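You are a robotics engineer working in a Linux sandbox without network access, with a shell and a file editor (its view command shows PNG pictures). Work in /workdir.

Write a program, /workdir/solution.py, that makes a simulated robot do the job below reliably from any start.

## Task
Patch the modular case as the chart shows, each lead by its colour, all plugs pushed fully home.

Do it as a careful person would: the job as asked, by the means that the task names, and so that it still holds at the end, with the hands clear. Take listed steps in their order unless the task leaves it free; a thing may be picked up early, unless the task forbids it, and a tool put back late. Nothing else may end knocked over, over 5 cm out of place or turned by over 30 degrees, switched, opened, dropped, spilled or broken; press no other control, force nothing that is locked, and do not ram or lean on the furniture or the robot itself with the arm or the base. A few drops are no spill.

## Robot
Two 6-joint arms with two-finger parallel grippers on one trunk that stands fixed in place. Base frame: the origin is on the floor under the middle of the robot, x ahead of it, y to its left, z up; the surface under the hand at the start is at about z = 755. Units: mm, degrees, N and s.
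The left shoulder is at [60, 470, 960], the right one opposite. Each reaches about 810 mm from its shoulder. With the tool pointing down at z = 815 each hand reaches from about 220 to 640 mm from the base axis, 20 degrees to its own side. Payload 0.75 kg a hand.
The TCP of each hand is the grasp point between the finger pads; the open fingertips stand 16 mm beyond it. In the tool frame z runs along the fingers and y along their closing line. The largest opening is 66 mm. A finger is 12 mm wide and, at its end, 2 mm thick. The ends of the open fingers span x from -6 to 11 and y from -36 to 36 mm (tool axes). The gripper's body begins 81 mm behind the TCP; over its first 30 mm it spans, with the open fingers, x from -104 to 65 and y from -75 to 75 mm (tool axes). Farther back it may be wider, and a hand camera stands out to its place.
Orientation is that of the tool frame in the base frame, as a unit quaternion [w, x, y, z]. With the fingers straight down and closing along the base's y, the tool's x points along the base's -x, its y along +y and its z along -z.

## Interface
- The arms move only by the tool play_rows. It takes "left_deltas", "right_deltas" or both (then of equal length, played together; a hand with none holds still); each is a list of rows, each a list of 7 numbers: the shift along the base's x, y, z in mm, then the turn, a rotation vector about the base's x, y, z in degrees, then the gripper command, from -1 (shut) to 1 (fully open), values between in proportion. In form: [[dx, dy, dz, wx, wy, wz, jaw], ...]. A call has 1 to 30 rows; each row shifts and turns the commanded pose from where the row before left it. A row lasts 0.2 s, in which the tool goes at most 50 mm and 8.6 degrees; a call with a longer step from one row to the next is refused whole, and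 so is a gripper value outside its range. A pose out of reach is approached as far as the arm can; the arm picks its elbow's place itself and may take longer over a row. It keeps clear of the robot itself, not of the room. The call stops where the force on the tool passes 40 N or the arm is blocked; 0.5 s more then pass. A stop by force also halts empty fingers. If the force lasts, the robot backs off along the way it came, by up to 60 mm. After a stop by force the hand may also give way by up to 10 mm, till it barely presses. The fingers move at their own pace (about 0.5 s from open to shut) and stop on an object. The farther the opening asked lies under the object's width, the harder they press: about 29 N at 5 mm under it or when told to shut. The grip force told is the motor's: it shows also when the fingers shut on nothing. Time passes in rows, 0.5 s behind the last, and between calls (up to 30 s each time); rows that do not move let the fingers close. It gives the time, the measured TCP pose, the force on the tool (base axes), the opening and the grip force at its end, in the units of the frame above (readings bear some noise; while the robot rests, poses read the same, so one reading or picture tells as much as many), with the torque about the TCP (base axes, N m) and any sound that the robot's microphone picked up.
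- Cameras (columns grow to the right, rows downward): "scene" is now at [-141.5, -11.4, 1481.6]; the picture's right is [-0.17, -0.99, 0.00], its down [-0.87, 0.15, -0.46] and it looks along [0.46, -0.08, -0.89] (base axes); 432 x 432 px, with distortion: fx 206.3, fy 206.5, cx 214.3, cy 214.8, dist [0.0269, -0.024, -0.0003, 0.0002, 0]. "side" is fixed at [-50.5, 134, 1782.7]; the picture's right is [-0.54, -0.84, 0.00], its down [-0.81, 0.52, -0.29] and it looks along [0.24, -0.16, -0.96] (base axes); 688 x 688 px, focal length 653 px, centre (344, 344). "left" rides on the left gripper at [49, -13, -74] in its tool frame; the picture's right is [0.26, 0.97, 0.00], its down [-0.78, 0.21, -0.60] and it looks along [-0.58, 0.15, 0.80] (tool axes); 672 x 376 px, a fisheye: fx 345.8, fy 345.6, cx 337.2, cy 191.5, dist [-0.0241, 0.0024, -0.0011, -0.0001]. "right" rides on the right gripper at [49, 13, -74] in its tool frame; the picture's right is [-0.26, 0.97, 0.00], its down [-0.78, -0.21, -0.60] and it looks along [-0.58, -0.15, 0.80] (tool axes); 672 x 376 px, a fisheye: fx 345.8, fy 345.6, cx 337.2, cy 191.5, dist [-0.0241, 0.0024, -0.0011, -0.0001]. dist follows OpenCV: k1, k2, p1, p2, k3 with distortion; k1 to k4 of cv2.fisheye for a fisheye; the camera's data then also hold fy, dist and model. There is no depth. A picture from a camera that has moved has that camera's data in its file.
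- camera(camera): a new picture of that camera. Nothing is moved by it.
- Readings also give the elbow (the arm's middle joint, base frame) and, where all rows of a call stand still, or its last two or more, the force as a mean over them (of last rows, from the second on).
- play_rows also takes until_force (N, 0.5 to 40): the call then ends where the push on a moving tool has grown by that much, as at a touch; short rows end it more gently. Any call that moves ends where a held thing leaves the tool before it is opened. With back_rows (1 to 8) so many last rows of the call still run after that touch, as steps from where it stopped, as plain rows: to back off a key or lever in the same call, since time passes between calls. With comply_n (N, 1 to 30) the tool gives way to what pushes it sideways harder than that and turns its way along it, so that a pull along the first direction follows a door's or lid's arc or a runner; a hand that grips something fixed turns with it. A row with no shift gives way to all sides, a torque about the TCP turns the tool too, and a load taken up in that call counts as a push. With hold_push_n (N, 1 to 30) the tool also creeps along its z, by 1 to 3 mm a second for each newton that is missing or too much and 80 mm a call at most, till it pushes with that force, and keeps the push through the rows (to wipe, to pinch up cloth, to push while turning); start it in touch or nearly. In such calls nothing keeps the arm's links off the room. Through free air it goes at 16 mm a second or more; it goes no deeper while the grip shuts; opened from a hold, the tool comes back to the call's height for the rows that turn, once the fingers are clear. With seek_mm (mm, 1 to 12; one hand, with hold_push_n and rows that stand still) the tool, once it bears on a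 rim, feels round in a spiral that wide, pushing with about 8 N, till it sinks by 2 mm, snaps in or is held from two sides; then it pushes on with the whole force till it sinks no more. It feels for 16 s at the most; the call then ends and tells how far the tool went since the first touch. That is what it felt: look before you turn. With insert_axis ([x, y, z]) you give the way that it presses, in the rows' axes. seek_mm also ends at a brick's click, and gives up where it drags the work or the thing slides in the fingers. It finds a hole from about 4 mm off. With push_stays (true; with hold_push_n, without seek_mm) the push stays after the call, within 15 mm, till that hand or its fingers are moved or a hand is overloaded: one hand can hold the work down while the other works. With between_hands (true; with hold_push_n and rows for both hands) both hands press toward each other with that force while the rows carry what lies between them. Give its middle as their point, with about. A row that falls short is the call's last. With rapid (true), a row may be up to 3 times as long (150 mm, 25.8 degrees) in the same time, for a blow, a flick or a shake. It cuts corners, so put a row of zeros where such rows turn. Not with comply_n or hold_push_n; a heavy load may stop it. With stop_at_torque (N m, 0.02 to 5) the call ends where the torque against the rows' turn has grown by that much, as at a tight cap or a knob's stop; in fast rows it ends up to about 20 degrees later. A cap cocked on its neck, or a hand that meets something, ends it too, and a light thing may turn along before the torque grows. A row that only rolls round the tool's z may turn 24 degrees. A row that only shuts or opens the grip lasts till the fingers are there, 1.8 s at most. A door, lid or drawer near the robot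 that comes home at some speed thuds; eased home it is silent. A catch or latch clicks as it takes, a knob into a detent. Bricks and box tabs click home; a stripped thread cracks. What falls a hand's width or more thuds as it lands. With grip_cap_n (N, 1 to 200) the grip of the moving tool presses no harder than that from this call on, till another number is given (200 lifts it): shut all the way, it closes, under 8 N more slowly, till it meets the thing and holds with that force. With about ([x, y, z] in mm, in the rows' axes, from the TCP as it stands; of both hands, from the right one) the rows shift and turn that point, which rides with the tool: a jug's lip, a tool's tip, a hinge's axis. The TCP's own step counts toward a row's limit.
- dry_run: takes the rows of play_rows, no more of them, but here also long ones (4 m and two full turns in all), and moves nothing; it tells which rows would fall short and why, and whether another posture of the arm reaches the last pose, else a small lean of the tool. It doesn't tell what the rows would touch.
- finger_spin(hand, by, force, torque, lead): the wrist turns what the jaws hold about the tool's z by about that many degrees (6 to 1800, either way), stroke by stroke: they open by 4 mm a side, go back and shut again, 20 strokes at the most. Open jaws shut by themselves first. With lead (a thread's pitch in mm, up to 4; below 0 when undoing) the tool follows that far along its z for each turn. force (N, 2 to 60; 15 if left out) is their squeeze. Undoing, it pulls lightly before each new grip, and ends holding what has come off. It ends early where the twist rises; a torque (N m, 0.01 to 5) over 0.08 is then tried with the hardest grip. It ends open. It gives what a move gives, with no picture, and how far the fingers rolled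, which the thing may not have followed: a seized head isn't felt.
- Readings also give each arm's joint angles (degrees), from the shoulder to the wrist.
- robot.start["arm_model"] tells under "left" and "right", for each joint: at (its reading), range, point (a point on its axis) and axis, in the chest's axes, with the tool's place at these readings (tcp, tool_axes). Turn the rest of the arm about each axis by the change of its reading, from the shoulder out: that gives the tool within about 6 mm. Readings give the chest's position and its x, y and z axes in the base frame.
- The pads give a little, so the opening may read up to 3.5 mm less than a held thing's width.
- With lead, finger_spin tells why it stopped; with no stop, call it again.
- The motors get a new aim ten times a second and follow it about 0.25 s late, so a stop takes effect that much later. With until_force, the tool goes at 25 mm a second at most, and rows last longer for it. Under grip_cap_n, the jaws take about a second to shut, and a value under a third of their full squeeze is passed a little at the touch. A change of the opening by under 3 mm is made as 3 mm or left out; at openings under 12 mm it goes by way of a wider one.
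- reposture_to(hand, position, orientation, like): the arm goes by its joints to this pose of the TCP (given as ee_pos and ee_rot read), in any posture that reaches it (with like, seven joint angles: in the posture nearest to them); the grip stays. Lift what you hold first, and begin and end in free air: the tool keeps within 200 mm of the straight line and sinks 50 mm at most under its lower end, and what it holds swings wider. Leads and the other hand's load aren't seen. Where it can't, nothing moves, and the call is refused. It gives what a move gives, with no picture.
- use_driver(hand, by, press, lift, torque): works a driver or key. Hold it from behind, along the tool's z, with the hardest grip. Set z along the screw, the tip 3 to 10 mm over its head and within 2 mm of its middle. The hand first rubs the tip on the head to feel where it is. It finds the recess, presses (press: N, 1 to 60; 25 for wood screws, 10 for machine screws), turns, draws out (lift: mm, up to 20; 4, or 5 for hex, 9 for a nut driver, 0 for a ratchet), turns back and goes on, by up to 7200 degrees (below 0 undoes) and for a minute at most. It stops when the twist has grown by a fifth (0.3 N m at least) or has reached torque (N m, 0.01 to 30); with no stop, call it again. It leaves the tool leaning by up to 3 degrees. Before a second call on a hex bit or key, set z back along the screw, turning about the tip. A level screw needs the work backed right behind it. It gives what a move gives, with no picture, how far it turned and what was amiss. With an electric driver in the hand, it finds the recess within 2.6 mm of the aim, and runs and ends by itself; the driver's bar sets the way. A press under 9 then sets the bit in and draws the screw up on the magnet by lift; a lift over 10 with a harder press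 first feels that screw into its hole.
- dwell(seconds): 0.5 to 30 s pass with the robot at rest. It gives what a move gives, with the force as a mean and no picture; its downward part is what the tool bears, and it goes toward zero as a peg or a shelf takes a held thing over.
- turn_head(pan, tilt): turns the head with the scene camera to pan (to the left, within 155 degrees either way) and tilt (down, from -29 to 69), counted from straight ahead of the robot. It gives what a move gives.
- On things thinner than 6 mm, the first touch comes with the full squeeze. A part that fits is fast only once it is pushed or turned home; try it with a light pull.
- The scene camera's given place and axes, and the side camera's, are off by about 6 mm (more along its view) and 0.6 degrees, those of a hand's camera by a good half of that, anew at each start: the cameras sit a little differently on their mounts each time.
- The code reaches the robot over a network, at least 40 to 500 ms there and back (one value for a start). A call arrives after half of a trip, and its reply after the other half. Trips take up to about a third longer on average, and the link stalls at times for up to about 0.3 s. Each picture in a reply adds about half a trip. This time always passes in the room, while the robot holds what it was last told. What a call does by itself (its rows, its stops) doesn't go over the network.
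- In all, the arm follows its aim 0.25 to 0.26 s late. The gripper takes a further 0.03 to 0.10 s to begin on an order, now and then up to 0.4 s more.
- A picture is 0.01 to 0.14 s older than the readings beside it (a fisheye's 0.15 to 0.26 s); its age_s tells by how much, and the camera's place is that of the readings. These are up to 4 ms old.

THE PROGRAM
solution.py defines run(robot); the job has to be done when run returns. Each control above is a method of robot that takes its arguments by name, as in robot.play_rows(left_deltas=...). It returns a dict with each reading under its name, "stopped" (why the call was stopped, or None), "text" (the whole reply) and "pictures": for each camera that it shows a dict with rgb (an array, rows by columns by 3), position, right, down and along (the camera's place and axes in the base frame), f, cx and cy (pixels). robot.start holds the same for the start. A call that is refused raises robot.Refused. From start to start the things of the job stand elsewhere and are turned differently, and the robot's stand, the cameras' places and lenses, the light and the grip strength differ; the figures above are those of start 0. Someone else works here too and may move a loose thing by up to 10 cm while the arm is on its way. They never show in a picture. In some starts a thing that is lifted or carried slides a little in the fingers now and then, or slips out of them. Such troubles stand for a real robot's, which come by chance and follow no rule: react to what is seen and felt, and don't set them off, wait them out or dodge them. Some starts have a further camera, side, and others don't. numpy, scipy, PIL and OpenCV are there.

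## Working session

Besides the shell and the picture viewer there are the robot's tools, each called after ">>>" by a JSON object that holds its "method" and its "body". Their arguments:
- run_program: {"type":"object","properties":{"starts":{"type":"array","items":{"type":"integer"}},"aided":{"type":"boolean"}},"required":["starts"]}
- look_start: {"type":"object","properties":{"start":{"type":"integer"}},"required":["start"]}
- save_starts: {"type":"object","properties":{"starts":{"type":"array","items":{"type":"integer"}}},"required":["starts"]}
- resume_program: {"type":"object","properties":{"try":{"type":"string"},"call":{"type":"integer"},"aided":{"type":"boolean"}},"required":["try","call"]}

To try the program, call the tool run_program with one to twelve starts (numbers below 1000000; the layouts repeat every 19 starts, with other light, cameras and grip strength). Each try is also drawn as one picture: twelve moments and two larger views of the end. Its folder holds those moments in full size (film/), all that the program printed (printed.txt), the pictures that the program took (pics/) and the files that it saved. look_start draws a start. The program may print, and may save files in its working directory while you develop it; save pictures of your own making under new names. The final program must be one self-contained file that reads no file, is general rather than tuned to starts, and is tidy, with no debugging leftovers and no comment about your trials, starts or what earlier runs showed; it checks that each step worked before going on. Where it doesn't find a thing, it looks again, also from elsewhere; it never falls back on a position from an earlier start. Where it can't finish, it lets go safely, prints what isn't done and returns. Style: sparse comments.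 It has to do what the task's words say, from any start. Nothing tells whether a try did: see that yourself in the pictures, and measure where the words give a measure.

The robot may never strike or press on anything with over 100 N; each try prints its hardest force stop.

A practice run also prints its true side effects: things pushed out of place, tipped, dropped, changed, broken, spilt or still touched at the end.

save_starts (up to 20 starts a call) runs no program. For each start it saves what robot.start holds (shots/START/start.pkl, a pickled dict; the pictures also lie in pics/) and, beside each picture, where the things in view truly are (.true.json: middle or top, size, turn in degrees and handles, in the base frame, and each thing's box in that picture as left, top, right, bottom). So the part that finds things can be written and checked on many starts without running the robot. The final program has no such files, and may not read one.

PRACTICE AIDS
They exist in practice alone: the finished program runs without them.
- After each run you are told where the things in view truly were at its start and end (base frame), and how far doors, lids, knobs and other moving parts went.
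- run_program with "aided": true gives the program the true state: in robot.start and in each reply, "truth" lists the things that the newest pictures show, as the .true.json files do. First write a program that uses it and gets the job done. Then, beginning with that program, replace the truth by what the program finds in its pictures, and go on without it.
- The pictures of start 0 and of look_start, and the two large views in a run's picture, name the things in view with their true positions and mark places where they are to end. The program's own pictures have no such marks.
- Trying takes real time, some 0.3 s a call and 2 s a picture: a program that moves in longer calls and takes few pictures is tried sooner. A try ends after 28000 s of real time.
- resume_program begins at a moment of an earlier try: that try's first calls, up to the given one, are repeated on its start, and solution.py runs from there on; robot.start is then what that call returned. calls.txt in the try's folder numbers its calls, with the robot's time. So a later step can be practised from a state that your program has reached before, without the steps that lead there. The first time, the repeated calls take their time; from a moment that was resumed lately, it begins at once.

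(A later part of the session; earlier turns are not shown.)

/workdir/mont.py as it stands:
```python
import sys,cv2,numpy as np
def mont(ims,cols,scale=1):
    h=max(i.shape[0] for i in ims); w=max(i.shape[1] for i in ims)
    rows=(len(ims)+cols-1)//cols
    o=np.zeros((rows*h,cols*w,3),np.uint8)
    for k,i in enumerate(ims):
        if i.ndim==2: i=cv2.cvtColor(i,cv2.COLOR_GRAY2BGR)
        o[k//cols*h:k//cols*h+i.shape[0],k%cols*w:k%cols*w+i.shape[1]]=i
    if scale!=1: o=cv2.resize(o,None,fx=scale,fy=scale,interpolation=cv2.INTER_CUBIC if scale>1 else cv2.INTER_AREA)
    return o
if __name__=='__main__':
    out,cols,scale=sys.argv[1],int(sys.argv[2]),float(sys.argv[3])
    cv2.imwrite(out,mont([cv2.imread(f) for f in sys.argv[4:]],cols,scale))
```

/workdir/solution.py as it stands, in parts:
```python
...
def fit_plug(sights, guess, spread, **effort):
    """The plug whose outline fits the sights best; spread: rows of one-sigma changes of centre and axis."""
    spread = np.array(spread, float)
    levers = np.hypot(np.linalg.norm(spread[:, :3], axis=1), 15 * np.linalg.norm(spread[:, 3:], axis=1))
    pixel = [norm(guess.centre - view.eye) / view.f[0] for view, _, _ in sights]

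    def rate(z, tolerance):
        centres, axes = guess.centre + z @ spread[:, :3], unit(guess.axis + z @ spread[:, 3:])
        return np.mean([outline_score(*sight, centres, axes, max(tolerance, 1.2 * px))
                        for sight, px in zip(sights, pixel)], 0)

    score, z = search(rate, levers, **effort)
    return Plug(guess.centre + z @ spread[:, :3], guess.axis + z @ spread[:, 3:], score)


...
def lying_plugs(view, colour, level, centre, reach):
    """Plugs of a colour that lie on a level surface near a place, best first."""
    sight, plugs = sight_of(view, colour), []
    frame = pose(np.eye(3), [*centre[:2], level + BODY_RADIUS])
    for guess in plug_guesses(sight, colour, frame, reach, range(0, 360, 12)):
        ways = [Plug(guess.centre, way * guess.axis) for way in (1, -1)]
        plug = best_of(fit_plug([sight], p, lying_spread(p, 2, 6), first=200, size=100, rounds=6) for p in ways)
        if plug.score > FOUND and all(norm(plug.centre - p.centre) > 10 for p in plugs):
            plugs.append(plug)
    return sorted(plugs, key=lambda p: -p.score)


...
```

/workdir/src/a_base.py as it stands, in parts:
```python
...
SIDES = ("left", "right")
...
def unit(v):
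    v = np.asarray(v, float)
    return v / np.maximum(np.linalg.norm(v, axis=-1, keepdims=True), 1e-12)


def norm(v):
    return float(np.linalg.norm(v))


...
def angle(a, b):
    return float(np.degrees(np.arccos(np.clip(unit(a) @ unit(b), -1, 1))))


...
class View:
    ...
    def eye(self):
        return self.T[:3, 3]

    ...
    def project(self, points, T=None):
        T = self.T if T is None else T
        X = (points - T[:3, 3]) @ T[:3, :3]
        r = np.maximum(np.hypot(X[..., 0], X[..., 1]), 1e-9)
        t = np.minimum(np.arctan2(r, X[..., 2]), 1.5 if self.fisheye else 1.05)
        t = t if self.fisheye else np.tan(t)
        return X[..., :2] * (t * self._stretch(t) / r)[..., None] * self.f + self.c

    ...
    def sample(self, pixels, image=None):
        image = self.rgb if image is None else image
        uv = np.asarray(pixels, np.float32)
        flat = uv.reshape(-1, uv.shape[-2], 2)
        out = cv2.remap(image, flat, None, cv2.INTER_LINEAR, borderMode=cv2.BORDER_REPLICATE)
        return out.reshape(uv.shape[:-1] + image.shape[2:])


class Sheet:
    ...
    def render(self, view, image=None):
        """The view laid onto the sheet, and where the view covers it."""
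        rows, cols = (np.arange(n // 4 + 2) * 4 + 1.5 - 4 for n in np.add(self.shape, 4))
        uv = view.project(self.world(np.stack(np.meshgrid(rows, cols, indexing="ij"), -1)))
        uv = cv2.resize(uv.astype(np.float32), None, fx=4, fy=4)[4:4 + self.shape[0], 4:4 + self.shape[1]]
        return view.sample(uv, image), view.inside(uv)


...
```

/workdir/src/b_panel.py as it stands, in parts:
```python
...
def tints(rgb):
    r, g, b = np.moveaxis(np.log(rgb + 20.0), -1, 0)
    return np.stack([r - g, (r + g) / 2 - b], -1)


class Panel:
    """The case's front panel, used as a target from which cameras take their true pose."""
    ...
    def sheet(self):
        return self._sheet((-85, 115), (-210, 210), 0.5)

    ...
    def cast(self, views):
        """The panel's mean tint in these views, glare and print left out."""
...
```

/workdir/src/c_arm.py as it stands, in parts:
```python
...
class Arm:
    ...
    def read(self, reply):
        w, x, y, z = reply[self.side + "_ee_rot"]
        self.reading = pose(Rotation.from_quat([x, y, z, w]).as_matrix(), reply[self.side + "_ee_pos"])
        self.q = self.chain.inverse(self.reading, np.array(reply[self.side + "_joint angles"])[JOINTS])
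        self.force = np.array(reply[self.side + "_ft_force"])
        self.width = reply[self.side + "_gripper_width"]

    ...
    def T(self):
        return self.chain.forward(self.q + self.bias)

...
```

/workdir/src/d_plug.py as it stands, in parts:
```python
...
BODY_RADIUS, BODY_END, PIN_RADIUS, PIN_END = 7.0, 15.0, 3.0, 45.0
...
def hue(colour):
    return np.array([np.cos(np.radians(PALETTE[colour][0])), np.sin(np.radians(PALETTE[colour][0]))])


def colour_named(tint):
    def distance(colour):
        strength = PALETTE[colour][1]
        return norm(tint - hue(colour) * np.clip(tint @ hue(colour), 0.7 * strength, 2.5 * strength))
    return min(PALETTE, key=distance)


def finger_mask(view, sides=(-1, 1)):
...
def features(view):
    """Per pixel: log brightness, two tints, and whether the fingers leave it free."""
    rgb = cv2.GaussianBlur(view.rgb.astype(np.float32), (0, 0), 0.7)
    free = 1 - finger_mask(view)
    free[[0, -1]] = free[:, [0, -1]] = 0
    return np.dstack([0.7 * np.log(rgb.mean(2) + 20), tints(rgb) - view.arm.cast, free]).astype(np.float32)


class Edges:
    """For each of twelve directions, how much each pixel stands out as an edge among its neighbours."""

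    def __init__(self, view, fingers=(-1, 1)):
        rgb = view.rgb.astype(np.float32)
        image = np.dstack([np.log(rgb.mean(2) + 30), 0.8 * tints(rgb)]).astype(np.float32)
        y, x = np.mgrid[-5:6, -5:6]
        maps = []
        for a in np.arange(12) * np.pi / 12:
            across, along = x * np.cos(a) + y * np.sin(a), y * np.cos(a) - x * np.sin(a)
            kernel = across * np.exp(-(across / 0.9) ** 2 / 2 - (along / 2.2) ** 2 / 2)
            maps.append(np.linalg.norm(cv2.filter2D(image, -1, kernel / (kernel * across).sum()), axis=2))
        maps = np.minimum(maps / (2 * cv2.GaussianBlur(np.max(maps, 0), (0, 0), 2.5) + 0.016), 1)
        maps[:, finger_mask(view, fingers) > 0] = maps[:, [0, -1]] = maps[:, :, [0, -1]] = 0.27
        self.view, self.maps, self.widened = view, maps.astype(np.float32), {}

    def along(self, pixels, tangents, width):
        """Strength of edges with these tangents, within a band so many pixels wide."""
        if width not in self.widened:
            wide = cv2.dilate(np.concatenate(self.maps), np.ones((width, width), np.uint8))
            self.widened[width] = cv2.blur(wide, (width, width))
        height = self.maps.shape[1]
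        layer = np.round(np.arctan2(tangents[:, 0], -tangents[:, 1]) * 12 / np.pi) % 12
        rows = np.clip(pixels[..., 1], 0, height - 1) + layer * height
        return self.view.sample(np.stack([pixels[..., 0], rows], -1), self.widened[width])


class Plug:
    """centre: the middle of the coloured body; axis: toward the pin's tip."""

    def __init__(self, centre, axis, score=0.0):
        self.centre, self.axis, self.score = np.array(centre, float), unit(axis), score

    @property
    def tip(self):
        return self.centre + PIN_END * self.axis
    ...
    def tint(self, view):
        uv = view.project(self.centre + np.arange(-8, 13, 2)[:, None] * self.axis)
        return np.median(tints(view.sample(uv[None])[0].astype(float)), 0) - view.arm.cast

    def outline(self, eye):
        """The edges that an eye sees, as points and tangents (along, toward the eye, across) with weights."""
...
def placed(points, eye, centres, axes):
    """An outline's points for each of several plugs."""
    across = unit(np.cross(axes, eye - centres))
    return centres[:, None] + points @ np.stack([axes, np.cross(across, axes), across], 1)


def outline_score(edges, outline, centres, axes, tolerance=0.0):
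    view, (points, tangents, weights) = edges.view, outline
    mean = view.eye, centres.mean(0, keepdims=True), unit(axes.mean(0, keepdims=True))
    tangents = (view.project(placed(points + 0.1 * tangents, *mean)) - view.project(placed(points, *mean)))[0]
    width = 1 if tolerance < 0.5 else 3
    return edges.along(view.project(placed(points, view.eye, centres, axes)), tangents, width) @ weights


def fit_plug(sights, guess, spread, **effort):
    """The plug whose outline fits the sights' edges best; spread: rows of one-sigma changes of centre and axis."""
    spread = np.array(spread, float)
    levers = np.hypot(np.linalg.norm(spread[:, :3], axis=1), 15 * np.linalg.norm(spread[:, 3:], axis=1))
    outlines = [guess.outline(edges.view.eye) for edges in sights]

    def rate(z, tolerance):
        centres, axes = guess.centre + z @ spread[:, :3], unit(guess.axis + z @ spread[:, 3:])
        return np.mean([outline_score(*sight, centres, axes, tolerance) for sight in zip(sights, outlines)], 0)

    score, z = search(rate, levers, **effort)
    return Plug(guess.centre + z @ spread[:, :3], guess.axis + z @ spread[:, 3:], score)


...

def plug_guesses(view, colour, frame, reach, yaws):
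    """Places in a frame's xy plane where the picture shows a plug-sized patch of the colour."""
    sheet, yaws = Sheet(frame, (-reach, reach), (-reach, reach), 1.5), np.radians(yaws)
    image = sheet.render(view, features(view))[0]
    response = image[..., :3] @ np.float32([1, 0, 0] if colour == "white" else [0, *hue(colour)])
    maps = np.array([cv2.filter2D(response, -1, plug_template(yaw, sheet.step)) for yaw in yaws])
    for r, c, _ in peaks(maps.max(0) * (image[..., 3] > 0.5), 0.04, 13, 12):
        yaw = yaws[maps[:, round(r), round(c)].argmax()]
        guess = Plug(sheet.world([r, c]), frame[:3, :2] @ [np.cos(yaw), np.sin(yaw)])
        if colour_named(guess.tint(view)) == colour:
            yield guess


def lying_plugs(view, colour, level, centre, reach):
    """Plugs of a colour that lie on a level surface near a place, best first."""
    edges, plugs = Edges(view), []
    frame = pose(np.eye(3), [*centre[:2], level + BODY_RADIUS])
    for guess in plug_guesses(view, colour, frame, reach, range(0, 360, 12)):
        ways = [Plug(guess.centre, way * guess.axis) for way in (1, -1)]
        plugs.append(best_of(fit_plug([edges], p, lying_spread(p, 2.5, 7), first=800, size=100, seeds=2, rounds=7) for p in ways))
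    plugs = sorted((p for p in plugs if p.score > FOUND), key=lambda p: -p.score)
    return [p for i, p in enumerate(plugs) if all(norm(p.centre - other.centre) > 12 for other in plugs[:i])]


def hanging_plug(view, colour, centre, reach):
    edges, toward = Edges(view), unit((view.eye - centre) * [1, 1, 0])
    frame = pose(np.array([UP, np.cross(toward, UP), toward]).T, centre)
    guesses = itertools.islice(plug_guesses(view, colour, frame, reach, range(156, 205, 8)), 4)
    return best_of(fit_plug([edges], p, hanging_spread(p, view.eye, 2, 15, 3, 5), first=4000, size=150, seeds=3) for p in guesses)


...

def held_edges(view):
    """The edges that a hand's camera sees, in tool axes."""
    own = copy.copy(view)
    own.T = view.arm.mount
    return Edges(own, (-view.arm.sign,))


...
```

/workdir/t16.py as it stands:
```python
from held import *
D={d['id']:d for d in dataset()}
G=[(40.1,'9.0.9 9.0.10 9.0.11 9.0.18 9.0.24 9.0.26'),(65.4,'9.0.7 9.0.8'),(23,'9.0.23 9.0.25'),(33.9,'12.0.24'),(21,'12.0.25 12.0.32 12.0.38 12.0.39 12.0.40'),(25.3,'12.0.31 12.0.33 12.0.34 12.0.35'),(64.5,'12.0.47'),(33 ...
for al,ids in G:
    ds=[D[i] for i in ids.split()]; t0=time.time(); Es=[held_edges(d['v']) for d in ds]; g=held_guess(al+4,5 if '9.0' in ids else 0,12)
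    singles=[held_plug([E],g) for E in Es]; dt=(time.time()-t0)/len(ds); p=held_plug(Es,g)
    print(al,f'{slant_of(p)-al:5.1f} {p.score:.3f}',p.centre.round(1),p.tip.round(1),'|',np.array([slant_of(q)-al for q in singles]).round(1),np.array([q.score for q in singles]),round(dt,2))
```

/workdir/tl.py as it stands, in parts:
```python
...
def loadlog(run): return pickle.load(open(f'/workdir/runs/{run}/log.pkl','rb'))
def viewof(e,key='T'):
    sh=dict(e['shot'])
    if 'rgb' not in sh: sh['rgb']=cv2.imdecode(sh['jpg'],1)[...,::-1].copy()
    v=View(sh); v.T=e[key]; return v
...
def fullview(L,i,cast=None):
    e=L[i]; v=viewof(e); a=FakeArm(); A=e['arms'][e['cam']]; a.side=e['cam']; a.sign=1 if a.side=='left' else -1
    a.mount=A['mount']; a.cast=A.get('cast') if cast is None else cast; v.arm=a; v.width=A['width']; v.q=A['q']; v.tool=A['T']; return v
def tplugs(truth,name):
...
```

```bash
cd /workdir; cat > t17.py <<'E'
from tl import *
import tl
G=globals(); 
tl.FOUND=0.3
def test(L,i,cast=None,cols=('red','green','orange','white','blue','purple')):
    v=fullview(L,i,cast); out=[]
    c=v.eye+v.T[:3,2]*((762-v.eye[2])/v.T[2,2]) if v.T[2,2]<-.5 else v.eye
    t0=time.time()
    for col in cols:
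        for p in lying_plugs(v,col,756,c,200):
            tp=tplugs(L[i]['truth'],col); 
            if tp:
                cc,d,_=min(tp,key=lambda k:norm(k[0]-p.centre)); e=p.centre+10*p.axis-cc
                out.append(f"{col[:3]} {p.score:.2f} "+(f"{e[:2].round(1)} {'' if d is None else round(angle(d,p.axis))}" if norm(e)<25 else 'FALSE'))
            else: out.append(f"{col[:3]} {p.score:.2f} ?")
    print(i,round(time.time()-t0,1),' | '.join(out))
for r,idx in (('012_start0',(18,19,20,21,22,44,45,46)),('012_start12',(18,19,20,21,22))):
    L=loadlog(r); print(r)
    for i in idx: test(L,i)
for s in (7,10,14,18):
    L=loadlog(f'011_start{s}'); P=Panel(L[0]['case'],viewof(L[0])); print(s)
    for side in SIDES:
        I=[i for i,e in enumerate(L) if e['cam']==side]; cast=P.cast([fullview(L,i) for i in I[:-3]])
        for i in I[-3:-1]: test(L,i,cast)
E
python3 t17.py
```

```text
012_start0
18 2.3 red 0.53 [ 3.8 -1.5] 2 | red 0.51 [ 3.5 -1.1] 1 | red 0.33 FALSE | red 0.32 FALSE | red 0.30 FALSE | gre 0.56 [ 4.4 -1.6] 1 | gre 0.52 [ 4.6 -1.4] 1 | gre 0.33 FALSE | gre 0.31 FALSE | ora 0.51 [ 4.8 -1.1] 1 | ora 0.49 [ 4.6 -1.5] 1 | ora 0.39 FALSE | whi 0.40 FALSE | whi 0.36 FALSE | whi 0.33 FALSE
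19 2.3 red 0.43 FALSE | ora 0.35 FALSE | ora 0.35 FALSE | whi 0.65 [ 2.5 -1.1] 1 | whi 0.63 [ 2.3 -1.1] 1 | whi 0.35 FALSE | blu 0.55 [ 1.8 -1.2] 0 | blu 0.54 [ 1.4 -1.6] 1 | pur 0.54 ? | pur 0.52 ?
20 2.3 red 0.52 [ 3.6 -1.4] 2 | red 0.49 [ 1.1 18.8] 179 | red 0.32 FALSE | red 0.31 FALSE | gre 0.54 [ 4.5 -1.5] 1 | gre 0.54 [ 4.2 -1.3] 1 | gre 0.32 FALSE | ora 0.50 [ 4.9 -1. ] 1 | ora 0.49 [ 4.6 -1.6] 0 | ora 0.33 FALSE | whi 0.40 FALSE | whi 0.35 FALSE | whi 0.30 FALSE
21 2.3 red 0.55 [ 3.7 -0.2] 1 | red 0.33 FALSE | red 0.33 [3.8 0.5] 89 | red 0.31 FALSE | red 0.31 FALSE | gre 0.51 [ 4.8 -0.4] 0 | gre 0.46 [ 4.8 -0.6] 0 | ora 0.54 [5.2 0. ] 1 | ora 0.49 [ 5.1 -0.4] 0 | ora 0.37 FALSE | ora 0.36 FALSE | ora 0.35 FALSE | ora 0.31 FALSE | whi 0.34 FALSE | whi 0.31 FALSE | whi 0.30 FALSE
22 2.3 red 0.58 [4.2 0.1] 0 | red 0.39 FALSE | red 0.36 FALSE | red 0.31 [4.1 0.6] 88 | red 0.31 FALSE | red 0.31 FALSE | gre 0.51 [ 4.5 -0.2] 1 | gre 0.45 [ 4.7 -0.4] 0 | ora 0.48 [ 5.2 -0.2] 0 | ora 0.38 [6.9 0.6] 5 | ora 0.32 FALSE | ora 0.32 FALSE | whi 0.46 FALSE | whi 0.37 FALSE | whi 0.34 FALSE | whi 0.32 FALSE
44 2.5 red 0.42 FALSE | red 0.38 FALSE | red 0.35 FALSE | red 0.34 FALSE | ora 0.37 FALSE | ora 0.35 FALSE | ora 0.31 FALSE | whi 0.63 [ 2.3 -1.2] 1 | whi 0.60 [ 2.3 -1.4] 1 | whi 0.39 FALSE | blu 0.55 [ 1.5 -1.9] 0 | blu 0.53 [ 1.7 -1.3] 0 | pur 0.53 ? | pur 0.49 ?
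45 2.4 ora 0.48 FALSE | ora 0.38 FALSE | ora 0.35 FALSE | ora 0.34 FALSE | ora 0.34 FALSE | whi 0.61 [ 2.8 -0.5] 1 | whi 0.41 FALSE | whi 0.38 [ 3.  -1.4] 180 | whi 0.36 FALSE | whi 0.32 FALSE | whi 0.31 FALSE | blu 0.56 [ 1.6 -0.8] 0 | blu 0.50 [ 2.  -0.5] 0 | pur 0.51 ? | pur 0.48 ?
46 2.5 ora 0.35 FALSE | ora 0.34 FALSE | ora 0.33 FALSE | ora 0.32 FALSE | ora 0.30 FALSE | whi 0.63 [ 2.5 -0.4] 1 | whi 0.32 [ 2.9 -1.1] 178 | whi 0.32 FALSE | whi 0.30 FALSE | whi 0.30 FALSE | blu 0.52 [ 1.3 -0.6] 0 | blu 0.47 [ 1.8 -0.1] 1 | pur 0.51 ? | pur 0.39 ? | pur 0.33 ?
012_start12
18 2.4 red 0.51 [-3.5  0.4] 1 | red 0.50 [-3.8  1. ] 3 | red 0.32 FALSE | gre 0.58 [-3.   1.7] 1 | gre 0.58 [-3.4  2. ] 1 | gre 0.30 FALSE | ora 0.48 [-3.4  2.4] 2 | ora 0.48 [-4.2  3.2] 0 | ora 0.30 FALSE | whi 0.39 FALSE | whi 0.34 FALSE | whi 0.32 FALSE | whi 0.31 FALSE | whi 0.30 FALSE
19 2.2 red 0.43 FALSE | whi 0.61 [1.1 0.8] 1 | whi 0.61 [1.1 1.1] 0 | whi 0.33 FALSE | blu 0.53 [-0.6  1.9] 2 | blu 0.51 [0.  1.9] 0 | pur 0.59 ? | pur 0.55 ?
20 2.1 red 0.43 FALSE | whi 0.62 [0.7 1.1] 1 | whi 0.60 [0.9 1.1] 1 | whi 0.31 FALSE | blu 0.55 [-0.8  2.3] 2 | blu 0.51 [0.1 2. ] 0 | pur 0.56 ? | pur 0.55 ?
21 2.2 ora 0.34 FALSE | ora 0.32 FALSE | whi 0.63 [0.3 2.1] 1 | whi 0.41 FALSE | whi 0.36 FALSE | whi 0.36 [0.5 4.6] 164 | whi 0.31 FALSE | whi 0.30 FALSE | blu 0.55 [-1.   2.8] 0 | blu 0.50 [-1.9  3.3] 2 | blu 0.38 FALSE | pur 0.52 ? | pur 0.48 ? | pur 0.36 ? | pur 0.35 ?
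22 2.2 ora 0.31 FALSE | ora 0.30 FALSE | whi 0.64 [0.4 2.1] 1 | whi 0.37 [ 0.5 -0.9] 164 | whi 0.34 FALSE | whi 0.33 FALSE | whi 0.32 FALSE | whi 0.32 FALSE | whi 0.31 FALSE | whi 0.31 FALSE | blu 0.49 [-0.9  3. ] 0 | blu 0.41 [-3.   3.8] 2 | blu 0.32 FALSE | pur 0.42 ? | pur 0.39 ? | pur 0.35 ? | pur 0.32 ? | pur 0.31 ?
7
22 2.5 red 0.56 [ 0.2 -2.8] 2 | red 0.52 [ 0.5 -2.5] 2 | red 0.36 FALSE | red 0.30 FALSE | gre 0.55 [-0.2 -2.7] 2 | gre 0.55 [-0. -3.] 2 | gre 0.30 FALSE | ora 0.49 [-0.2 -2.2] 1 | ora 0.47 [-0.3 -2.6] 2 | ora 0.32 FALSE | whi 0.38 FALSE | whi 0.38 FALSE | whi 0.34 FALSE | whi 0.31 FALSE
23 2.5 red 0.54 [ 0.4 -3. ] 1 | red 0.54 [ 0.6 -2.9] 2 | red 0.31 FALSE | gre 0.51 [ 0.  -3.4] 1 | ora 0.39 FALSE | ora 0.34 FALSE | ora 0.32 FALSE | whi 0.44 FALSE | whi 0.31 FALSE | whi 0.31 FALSE | whi 0.30 FALSE
11 2.4 red 0.44 FALSE | ora 0.30 FALSE | ora 0.30 FALSE | whi 0.63 [-0.  -1.4] 0 | whi 0.61 [ 0.7 -0.9] 0 | whi 0.31 FALSE | blu 0.54 [-0.3 -1.6] 1 | blu 0.52 [-0.8 -1.5] 1 | pur 0.55 ? | pur 0.53 ? | pur 0.32 ?
12 2.2 red 0.35 FALSE | ora 0.42 FALSE | ora 0.34 FALSE | ora 0.30 FALSE | whi 0.63 [ 0.2 -1. ] 1 | whi 0.60 [-0.4 -1.4] 1 | blu 0.54 [-0.5 -1.7] 0 | blu 0.37 [-0.6 -3. ] 96 | pur 0.42 ? | pur 0.33 ?
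10
24 2.3 red 0.53 [0.3 3.6] 0 | red 0.50 [0.  2.9] 1 | gre 0.55 [-0.2  2.8] 1 | gre 0.53 [-0.8  3.1] 0 | gre 0.30 FALSE | ora 0.49 [-2.2  4.3] 0 | ora 0.39 [-2.5  6.5] 110 | ora 0.37 FALSE | ora 0.32 FALSE | ora 0.30 FALSE | whi 0.38 FALSE
25 2.1 red 0.57 [0.  2.6] 0 | red 0.55 [0.4 1.9] 0 | red 0.32 FALSE | red 0.32 FALSE | gre 0.52 [-0.4  2.1] 1 | ora 0.39 FALSE | ora 0.33 FALSE | whi 0.38 FALSE | whi 0.36 FALSE | whi 0.34 FALSE | whi 0.31 FALSE | whi 0.30 FALSE
11 2.1 red 0.46 FALSE | ora 0.47 FALSE | ora 0.36 FALSE | ora 0.31 FALSE | whi 0.55 [4.1 3.6] 0 | whi 0.55 [3.6 3.9] 0 | whi 0.31 FALSE | blu 0.62 [3.9 4.1] 1 | blu 0.58 [3.9 3.4] 1 | pur 0.60 ? | pur 0.55 ?
12 2.2 ora 0.42 FALSE | ora 0.36 FALSE | ora 0.34 FALSE | whi 0.66 [3.1 3.3] 1 | whi 0.64 [3.7 3.3] 0 | whi 0.33 FALSE | whi 0.33 FALSE | whi 0.32 FALSE | blu 0.53 [3.7 2.8] 0 | pur 0.46 ? | pur 0.38 ?
14
24 2.4 red 0.54 [0.4 1.1] 0 | red 0.52 [0.8 0.4] 0 | red 0.31 FALSE | gre 0.53 [0.7 0.9] 1 | gre 0.53 [1.1 1.3] 1 | gre 0.33 FALSE | gre 0.31 FALSE | gre 0.31 FALSE | ora 0.53 [0.2 2. ] 0 | ora 0.53 [0.4 1.4] 2 | ora 0.33 FALSE | whi 0.38 FALSE | whi 0.34 FALSE | whi 0.31 FALSE
25 2.2 red 0.53 [0.2 0.8] 0 | red 0.53 [0.4 0.3] 0 | red 0.32 FALSE | red 0.30 FALSE | gre 0.54 [0.4 0.6] 0 | ora 0.38 FALSE | ora 0.37 [-3.6 -9.3] 83 | whi 0.38 FALSE | whi 0.36 FALSE | whi 0.36 FALSE | whi 0.32 FALSE
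11 2.3 red 0.35 FALSE | red 0.35 FALSE | red 0.30 FALSE | ora 0.37 FALSE | ora 0.32 FALSE | whi 0.57 [3.7 1.7] 2 | whi 0.56 [4.4 1.6] 0 | whi 0.40 FALSE | whi 0.30 FALSE | blu 0.55 [3.7 2. ] 2 | blu 0.54 [3.7 2.3] 2 | pur 0.50 ? | pur 0.49 ?
12 2.3 ora 0.45 FALSE | ora 0.33 FALSE | ora 0.31 FALSE | ora 0.31 FALSE | whi 0.67 [3.1 1.2] 2 | whi 0.62 [4.  1.4] 0 | whi 0.35 FALSE | whi 0.32 FALSE | blu 0.60 [3.4 1.8] 1 | blu 0.37 [-20.5  -1.2] 96 | pur 0.41 ? | pur 0.35 ?
18
24 2.4 red 0.51 [-1.4 -0.3] 0 | red 0.49 [-2.3 -0.5] 1 | red 0.33 FALSE | red 0.32 FALSE | red 0.31 FALSE | gre 0.58 [-1.6 -0.6] 1 | gre 0.53 [-1.1 -0.6] 1 | gre 0.31 FALSE | ora 0.52 [-2.1 -0.3] 1 | ora 0.47 [-1.4 -1.1] 2 | ora 0.34 FALSE | whi 0.31 FALSE | whi 0.30 FALSE
25 2.3 red 0.60 [-1.4 -1.6] 0 | red 0.58 [-1.5 -1. ] 0 | red 0.32 FALSE | red 0.32 FALSE | gre 0.50 [-1.5 -1.3] 0 | gre 0.44 [-1.5 -1.3] 0 | ora 0.47 [-1.2 -1. ] 1 | ora 0.36 [ 9.1 -1.2] 85 | whi 0.40 FALSE | whi 0.38 FALSE | whi 0.35 FALSE | whi 0.32 FALSE | whi 0.31 FALSE | pur 0.36 ?
11 2.3 red 0.35 FALSE | red 0.33 FALSE | ora 0.39 FALSE | ora 0.34 FALSE | whi 0.62 [-1.7 -0.9] 0 | whi 0.58 [-1.9 -1.5] 1 | whi 0.38 FALSE | whi 0.34 FALSE | whi 0.31 FALSE | whi 0.30 FALSE | blu 0.57 [-1.6 -1.1] 1 | blu 0.55 [-1.8 -1.6] 1 | pur 0.47 ? | pur 0.37 ?
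12 2.1 red 0.34 FALSE | ora 0.40 FALSE | ora 0.37 FALSE | ora 0.35 FALSE | ora 0.33 FALSE | ora 0.32 FALSE | whi 0.60 [-1.4 -0.8] 1 | whi 0.59 [-1.8 -1.5] 1 | whi 0.36 FALSE | whi 0.33 FALSE | blu 0.58 [-1.7 -1. ] 1 | blu 0.34 FALSE
```

```bash
cd /workdir; python3 - <<'E'
s=open('src/d_plug.py').read()
a=s.index('class Edges'); b=s.index('class Plug')
s=s[:a]+'''class Sight:
    """A view prepared for fitting plugs: its edges by direction and, if a colour is given, where that stands out."""

    def __init__(self, view, colour=None, fingers=(-1, 1)):
        rgb = view.rgb.astype(np.float32)
        image = np.dstack([np.log(rgb.mean(2) + 30), 0.8 * tints(rgb)]).astype(np.float32)
        y, x = np.mgrid[-5:6, -5:6]
        maps = []
        for a in np.arange(12) * np.pi / 12:
            across, along = x * np.cos(a) + y * np.sin(a), y * np.cos(a) - x * np.sin(a)
            kernel = across * np.exp(-(across / 0.9) ** 2 / 2 - (along / 2.2) ** 2 / 2)
            maps.append(np.linalg.norm(cv2.filter2D(image, -1, kernel / (kernel * across).sum()), axis=2))
        maps = np.minimum(maps / (2 * cv2.GaussianBlur(np.max(maps, 0), (0, 0), 2.5) + 0.016), 1)
        self.free = 1 - finger_mask(view, fingers)
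        self.free[[0, -1]] = self.free[:, [0, -1]] = 0
        self.sharp = np.concatenate(np.where(self.free, maps, 0.27), dtype=np.float32)
        self.wide = cv2.blur(cv2.dilate(self.sharp, np.ones((3, 3), np.uint8)), (3, 3))
        self.view, self.colour = view, colour
        if colour:
            direction = [1, 0, 0] if colour == "white" else [0, *hue(colour)]
            self.response = np.dstack([features(view)[..., :3] @ direction, self.free]).astype(np.float32)

    def score(self, outline, centres, axes, tolerance=0.0):
        """How well each of these plugs' outlines agrees with the picture, allowing for so many mm."""
        view, (points, tangents, weights), height = self.view, outline, len(self.free)
        centre, axis = centres.mean(0, keepdims=True), unit(axes.mean(0, keepdims=True))
        mean = view.project(placed(points, view.eye, centre, axis))[0]
        normals = unit(view.project(placed(points + 0.1 * tangents, view.eye, centre, axis))[0] - mean) @ [[0, 1], [-1, 0]]
        normals *= np.sign((normals * (mean - view.project(centre))).sum(1, keepdims=True))
        pixels = view.project(placed(points, view.eye, centres, axes))
        layer = np.round(np.arctan2(normals[:, 1], normals[:, 0]) * 12 / np.pi) % 12
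        stacked = np.stack([pixels[..., 0], np.clip(pixels[..., 1], 0, height - 1) + layer * height], -1)
        score = view.sample(stacked, self.sharp if tolerance < 0.5 else self.wide) @ weights
        if not self.colour:
            return score
        body = points[:, 0] <= BODY_END
        band_px = max(1.5, min(tolerance, 3.5) * view.f[0] / norm(centre - view.eye))
        inner, outer = (view.sample((pixels + k * band_px * normals)[:, body], self.response) for k in (-1, 1))
        step, seen = inner[..., 0] - outer[..., 0], inner[..., 1] * outer[..., 1]
        return 0.65 * score + 0.35 * (seen * step / (np.abs(step) + 0.1) + (1 - seen) * 0.25).mean(1)


'''+s[b:]
a=s.index('def outline_score'); b=s.index('def fit_plug')
s=s[:a]+s[b:]
s=s.replace("outlines = [guess.outline(edges.view.eye) for edges in sights]","outlines = [guess.outline(sight.view.eye) for sight in sights]")
s=s.replace("np.mean([outline_score(*sight, centres, axes, tolerance) for sight in zip(sights, outlines)], 0)","np.mean([sight.score(outline, centres, axes, tolerance) for sight, outline in zip(sights, outlines)], 0)")
s=s.replace("fits the sights' edges best","fits the sights best")
s=s.replace('''def plug_guesses(view, colour, frame, reach, yaws):''','''def plug_guesses(sight, frame, reach, yaws):''')
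s=s.replace('''    image = sheet.render(view, features(view))[0]
    response = image[..., :3] @ np.float32([1, 0, 0] if colour == "white" else [0, *hue(colour)])
''','''    response, free = np.moveaxis(sheet.render(sight.view, sight.response)[0], 2, 0).copy()
''').replace("(image[..., 3] > 0.5), 0.04","(free > 0.5), 0.04").replace("if colour_named(guess.tint(view)) == colour:","if colour_named(guess.tint(sight.view)) == sight.colour:")
s=s.replace("edges, plugs = Edges(view), []","sight, plugs = Sight(view, colour), []").replace("plug_guesses(view, colour, frame","plug_guesses(sight, frame").replace("fit_plug([edges]","fit_plug([sight]")
s=s.replace("edges, toward = Edges(view), unit","sight, toward = Sight(view, colour), unit")
s=s.replace('''def held_edges(view):
    """The edges that a hand's camera sees, in tool axes."""''','''def held_sight(view):
    """What a hand's camera sees between its fingers, in tool axes."""''').replace("return Edges(own, (-view.arm.sign,))","return Sight(own, fingers=(-view.arm.sign,))")
open('src/d_plug.py','w').write(s)
E
sed -i 's/held_edges/held_sight/' t16.py; sed -i 's/tl.FOUND=0.3/tl.FOUND=0.36/' t17.py; python3 t16.py | cut -c1-120; python3 t17.py | sed 's/\[ */[/g; s/  */ /g'
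```

```text
40.1   0.2 0.600 [ 6.4  0.  14.7] [35.5  0.  49. ] | [-2.8 -0.2  0.2  0.4  0.7  0.8] [0.57 0.66 0.59 0.61 0.61 0.62] 0.2
65.4  -0.2 0.564 [ 7.6 -0.  14.5] [48.5 -0.5 33.4] | [-2.3  1. ] [0.55 0.59] 0.2
23   0.0 0.653 [17.1  0.9  8.6] [34.6  3.3 50. ] | [0.2 0. ] [0.69 0.64] 0.21
33.9   0.9 0.678 [ 2.3  0.3 14.6] [28.   1.3 51.5] | [1.] [0.68] 0.22
21   0.3 0.647 [ 0.6  0.2 15.6] [17.   0.3 57.6] | [-0.2  0.1  0.3  0.6  0.9] [0.63 0.68 0.67 0.65 0.65] 0.22
25.3  -0.4 0.613 [-0.7  0.   8.4] [18.2 -0.1 49.2] | [-0.9 -0.5  0.2 -0.4] [0.63 0.63 0.6  0.63] 0.22
64.5  -0.7 0.631 [-1.9  0.1 16. ] [38.4  2.1 35.9] | [-0.7] [0.63] 0.19
33.2  -0.9 0.656 [-2.3  0.5 15.8] [21.7  1.6 53.8] | [-0.9] [0.66] 0.2
25.6  -0.5 0.580 [-2.6  0.3 15.7] [16.5  1.4 56.4] | [-1.2 -0.7 -0.2 -0.2 -0.5] [0.65 0.7  0.52 0.57 0.54] 0.21
25.3  -0.1 0.594 [-0.9  0.2  8.4] [18.2  0.7 49.1] | [-0.3 -0.1 -0.1  0. ] [0.66 0.57 0.58 0.59] 0.22
012_start0
18 2.5 red 0.53 [4. -1.4] 2 | red 0.51 [3.4 -1. ] 1 | gre 0.54 [4.4 -1.5] 1 | gre 0.51 [4.6 -1.3] 0 | ora 0.50 [4.9 -1.1] 1 | ora 0.46 [4.6 -1.4] 0 | ora 0.39 FALSE
19 2.4 whi 0.67 [2.5 -1.2] 1 | whi 0.65 [2.3 -1.1] 1 | blu 0.56 [1.8 -1.4] 0 | blu 0.55 [1.4 -1.7] 1 | pur 0.54 ? | pur 0.51 ?
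20 2.5 red 0.51 [3.6 -1.3] 2 | red 0.49 [3.4 -0.9] 1 | gre 0.53 [4.5 -1.3] 1 | gre 0.53 [4.2 -1.2] 1 | ora 0.49 [4.9 -1. ] 1 | ora 0.49 [4.7 -1.6] 0
21 2.5 red 0.58 [3.7 -0.2] 1 | gre 0.52 [4.8 -0.4] 0 | gre 0.48 [4.8 -0.7] 0 | ora 0.51 [6.2 -0. ] 1 | ora 0.50 [5.3 -0.4] 1
22 2.3 red 0.62 [4.2 0. ] 0 | gre 0.53 [4.7 -0.2] 0 | gre 0.47 [4.7 -0.4] 0 | ora 0.49 [5.5 -0.2] 0 | ora 0.40 [6.8 0.5] 5
44 2.6 red 0.37 FALSE | ora 0.36 FALSE | whi 0.66 [2.2 -1.2] 2 | whi 0.63 [2.3 -1.4] 1 | blu 0.56 [1.7 -1.4] 0 | blu 0.55 [1.5 -2. ] 0 | pur 0.51 ? | pur 0.51 ?
45 2.3 whi 0.64 [2.8 -0.5] 1 | blu 0.57 [1.7 -0.7] 0 | blu 0.52 [2. -0.5] 0 | pur 0.52 ? | pur 0.51 ?
46 2.3 whi 0.65 [2.6 -0.4] 1 | blu 0.53 [1.4 -0.6] 0 | blu 0.48 [1.8 -0.1] 1 | pur 0.52 ? | pur 0.41 ?
012_start12
18 2.5 red 0.56 [-3.5 0.4] 0 | red 0.55 [-3.8 1. ] 3 | gre 0.59 [-3.4 2.1] 1 | gre 0.59 [-2.9 1.7] 1 | ora 0.51 [-4.2 3.4] 0 | ora 0.50 [-3.5 2.5] 2
19 2.3 red 0.37 FALSE | whi 0.65 [1. 1.1] 0 | whi 0.65 [1.2 0.8] 1 | blu 0.56 [-0.5 1.9] 2 | blu 0.54 [-0.1 1.5] 0 | pur 0.61 ? | pur 0.55 ?
20 2.2 red 0.38 FALSE | whi 0.65 [0.7 1.1] 1 | whi 0.63 [1. 1.1] 1 | blu 0.59 [-0.9 2.2] 2 | blu 0.56 [0.1 2. ] 0 | pur 0.58 ? | pur 0.55 ?
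21 2.3 whi 0.66 [0.3 2.1] 1 | blu 0.58 [-1. 2.8] 0 | blu 0.56 [-2. 3.2] 2 | pur 0.55 ? | pur 0.53 ?
22 2.3 whi 0.65 [0.5 2.1] 1 | blu 0.55 [-1. 2.9] 0 | blu 0.45 [-2.9 3.7] 2 | pur 0.49 ?
7
22 2.8 red 0.59 [0.3 -2.8] 1 | red 0.54 [0.6 -2.5] 2 | gre 0.57 [-0.2 -2.7] 2 | gre 0.57 [0. -3.] 2 | ora 0.50 [-0.4 -2.2] 1 | ora 0.47 [-0.4 -2.7] 2
23 2.7 red 0.58 [0.6 -2.9] 2 | red 0.58 [0.4 -3.1] 1 | gre 0.55 [-0. -3.5] 1 | ora 0.37 FALSE | whi 0.38 FALSE
11 2.4 red 0.40 FALSE | whi 0.66 [-0. -1.4] 0 | whi 0.65 [0.7 -0.9] 0 | blu 0.56 [-0.2 -1.7] 1 | blu 0.55 [-0.7 -1.5] 0 | pur 0.57 ? | pur 0.55 ?
12 2.2 ora 0.38 FALSE | whi 0.66 [0.3 -0.9] 1 | whi 0.64 [-0.4 -1.3] 1 | blu 0.58 [-0.6 -1.7] 0
10
24 2.4 red 0.56 [0.4 3.7] 0 | red 0.53 [-0. 2.9] 1 | gre 0.58 [-0.2 2.8] 1 | gre 0.57 [-0.8 3.2] 0 | ora 0.50 [-2.1 4.2] 1 | ora 0.37 FALSE | whi 0.40 FALSE
25 2.1 red 0.60 [-0. 2.6] 0 | red 0.59 [0.4 2. ] 0 | gre 0.54 [-0.5 2.3] 1 | ora 0.40 FALSE
11 2.1 red 0.39 FALSE | ora 0.44 FALSE | whi 0.58 [4.1 3.6] 0 | whi 0.58 [3.6 3.9] 0 | blu 0.64 [3.9 4.1] 1 | blu 0.61 [3.9 3.4] 1 | pur 0.60 ? | pur 0.56 ?
12 2.2 ora 0.39 FALSE | whi 0.69 [3.1 3.3] 1 | whi 0.66 [3.7 3.3] 0 | blu 0.54 [3.6 2.8] 0 | pur 0.46 ?
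14
24 2.4 red 0.57 [0.5 1.1] 0 | red 0.54 [0.9 0.4] 0 | gre 0.52 [0.7 1.1] 1 | gre 0.51 [1.1 1.5] 1 | ora 0.53 [0. 1.4] 3 | ora 0.53 [0.4 2. ] 0 | whi 0.40 FALSE
25 2.1 red 0.56 [0.4 0.2] 0 | red 0.56 [0.2 0.6] 0 | gre 0.56 [0.4 0.6] 0
11 2.4 red 0.39 FALSE | whi 0.60 [3.7 1.7] 2 | whi 0.59 [4.4 1.6] 0 | whi 0.42 FALSE | blu 0.59 [3.8 2. ] 2 | blu 0.55 [3.7 2.3] 2 | pur 0.51 ? | pur 0.49 ?
12 2.3 ora 0.40 FALSE | whi 0.69 [3.1 1.2] 2 | whi 0.65 [4. 1.4] 0 | blu 0.62 [3.4 1.8] 1
18
24 2.7 red 0.53 [-1.4 -0.1] 0 | red 0.52 [-2.1 -0.3] 2 | gre 0.56 [-1.6 -0.6] 1 | gre 0.52 [-1.9 -0.3] 1 | ora 0.52 [-2.1 -0.4] 1 | ora 0.51 [-1.5 -1.2] 2
25 2.5 red 0.60 [-1.5 -1.6] 0 | red 0.59 [-1.5 -1.1] 0 | gre 0.50 [-1.6 -1.3] 1 | gre 0.45 [-1.6 -1.3] 0 | ora 0.47 [-1. -1.1] 2 | whi 0.37 FALSE
11 2.5 ora 0.39 FALSE | whi 0.65 [-1.7 -0.9] 0 | whi 0.59 [-1.8 -1.4] 1 | blu 0.61 [-1.6 -1.1] 1 | blu 0.57 [-1.9 -1.7] 1 | pur 0.48 ?
12 2.3 ora 0.39 FALSE | whi 0.64 [-1.4 -0.9] 1 | whi 0.63 [-1.8 -1.4] 1 | blu 0.60 [-1.7 -1. ] 1
```

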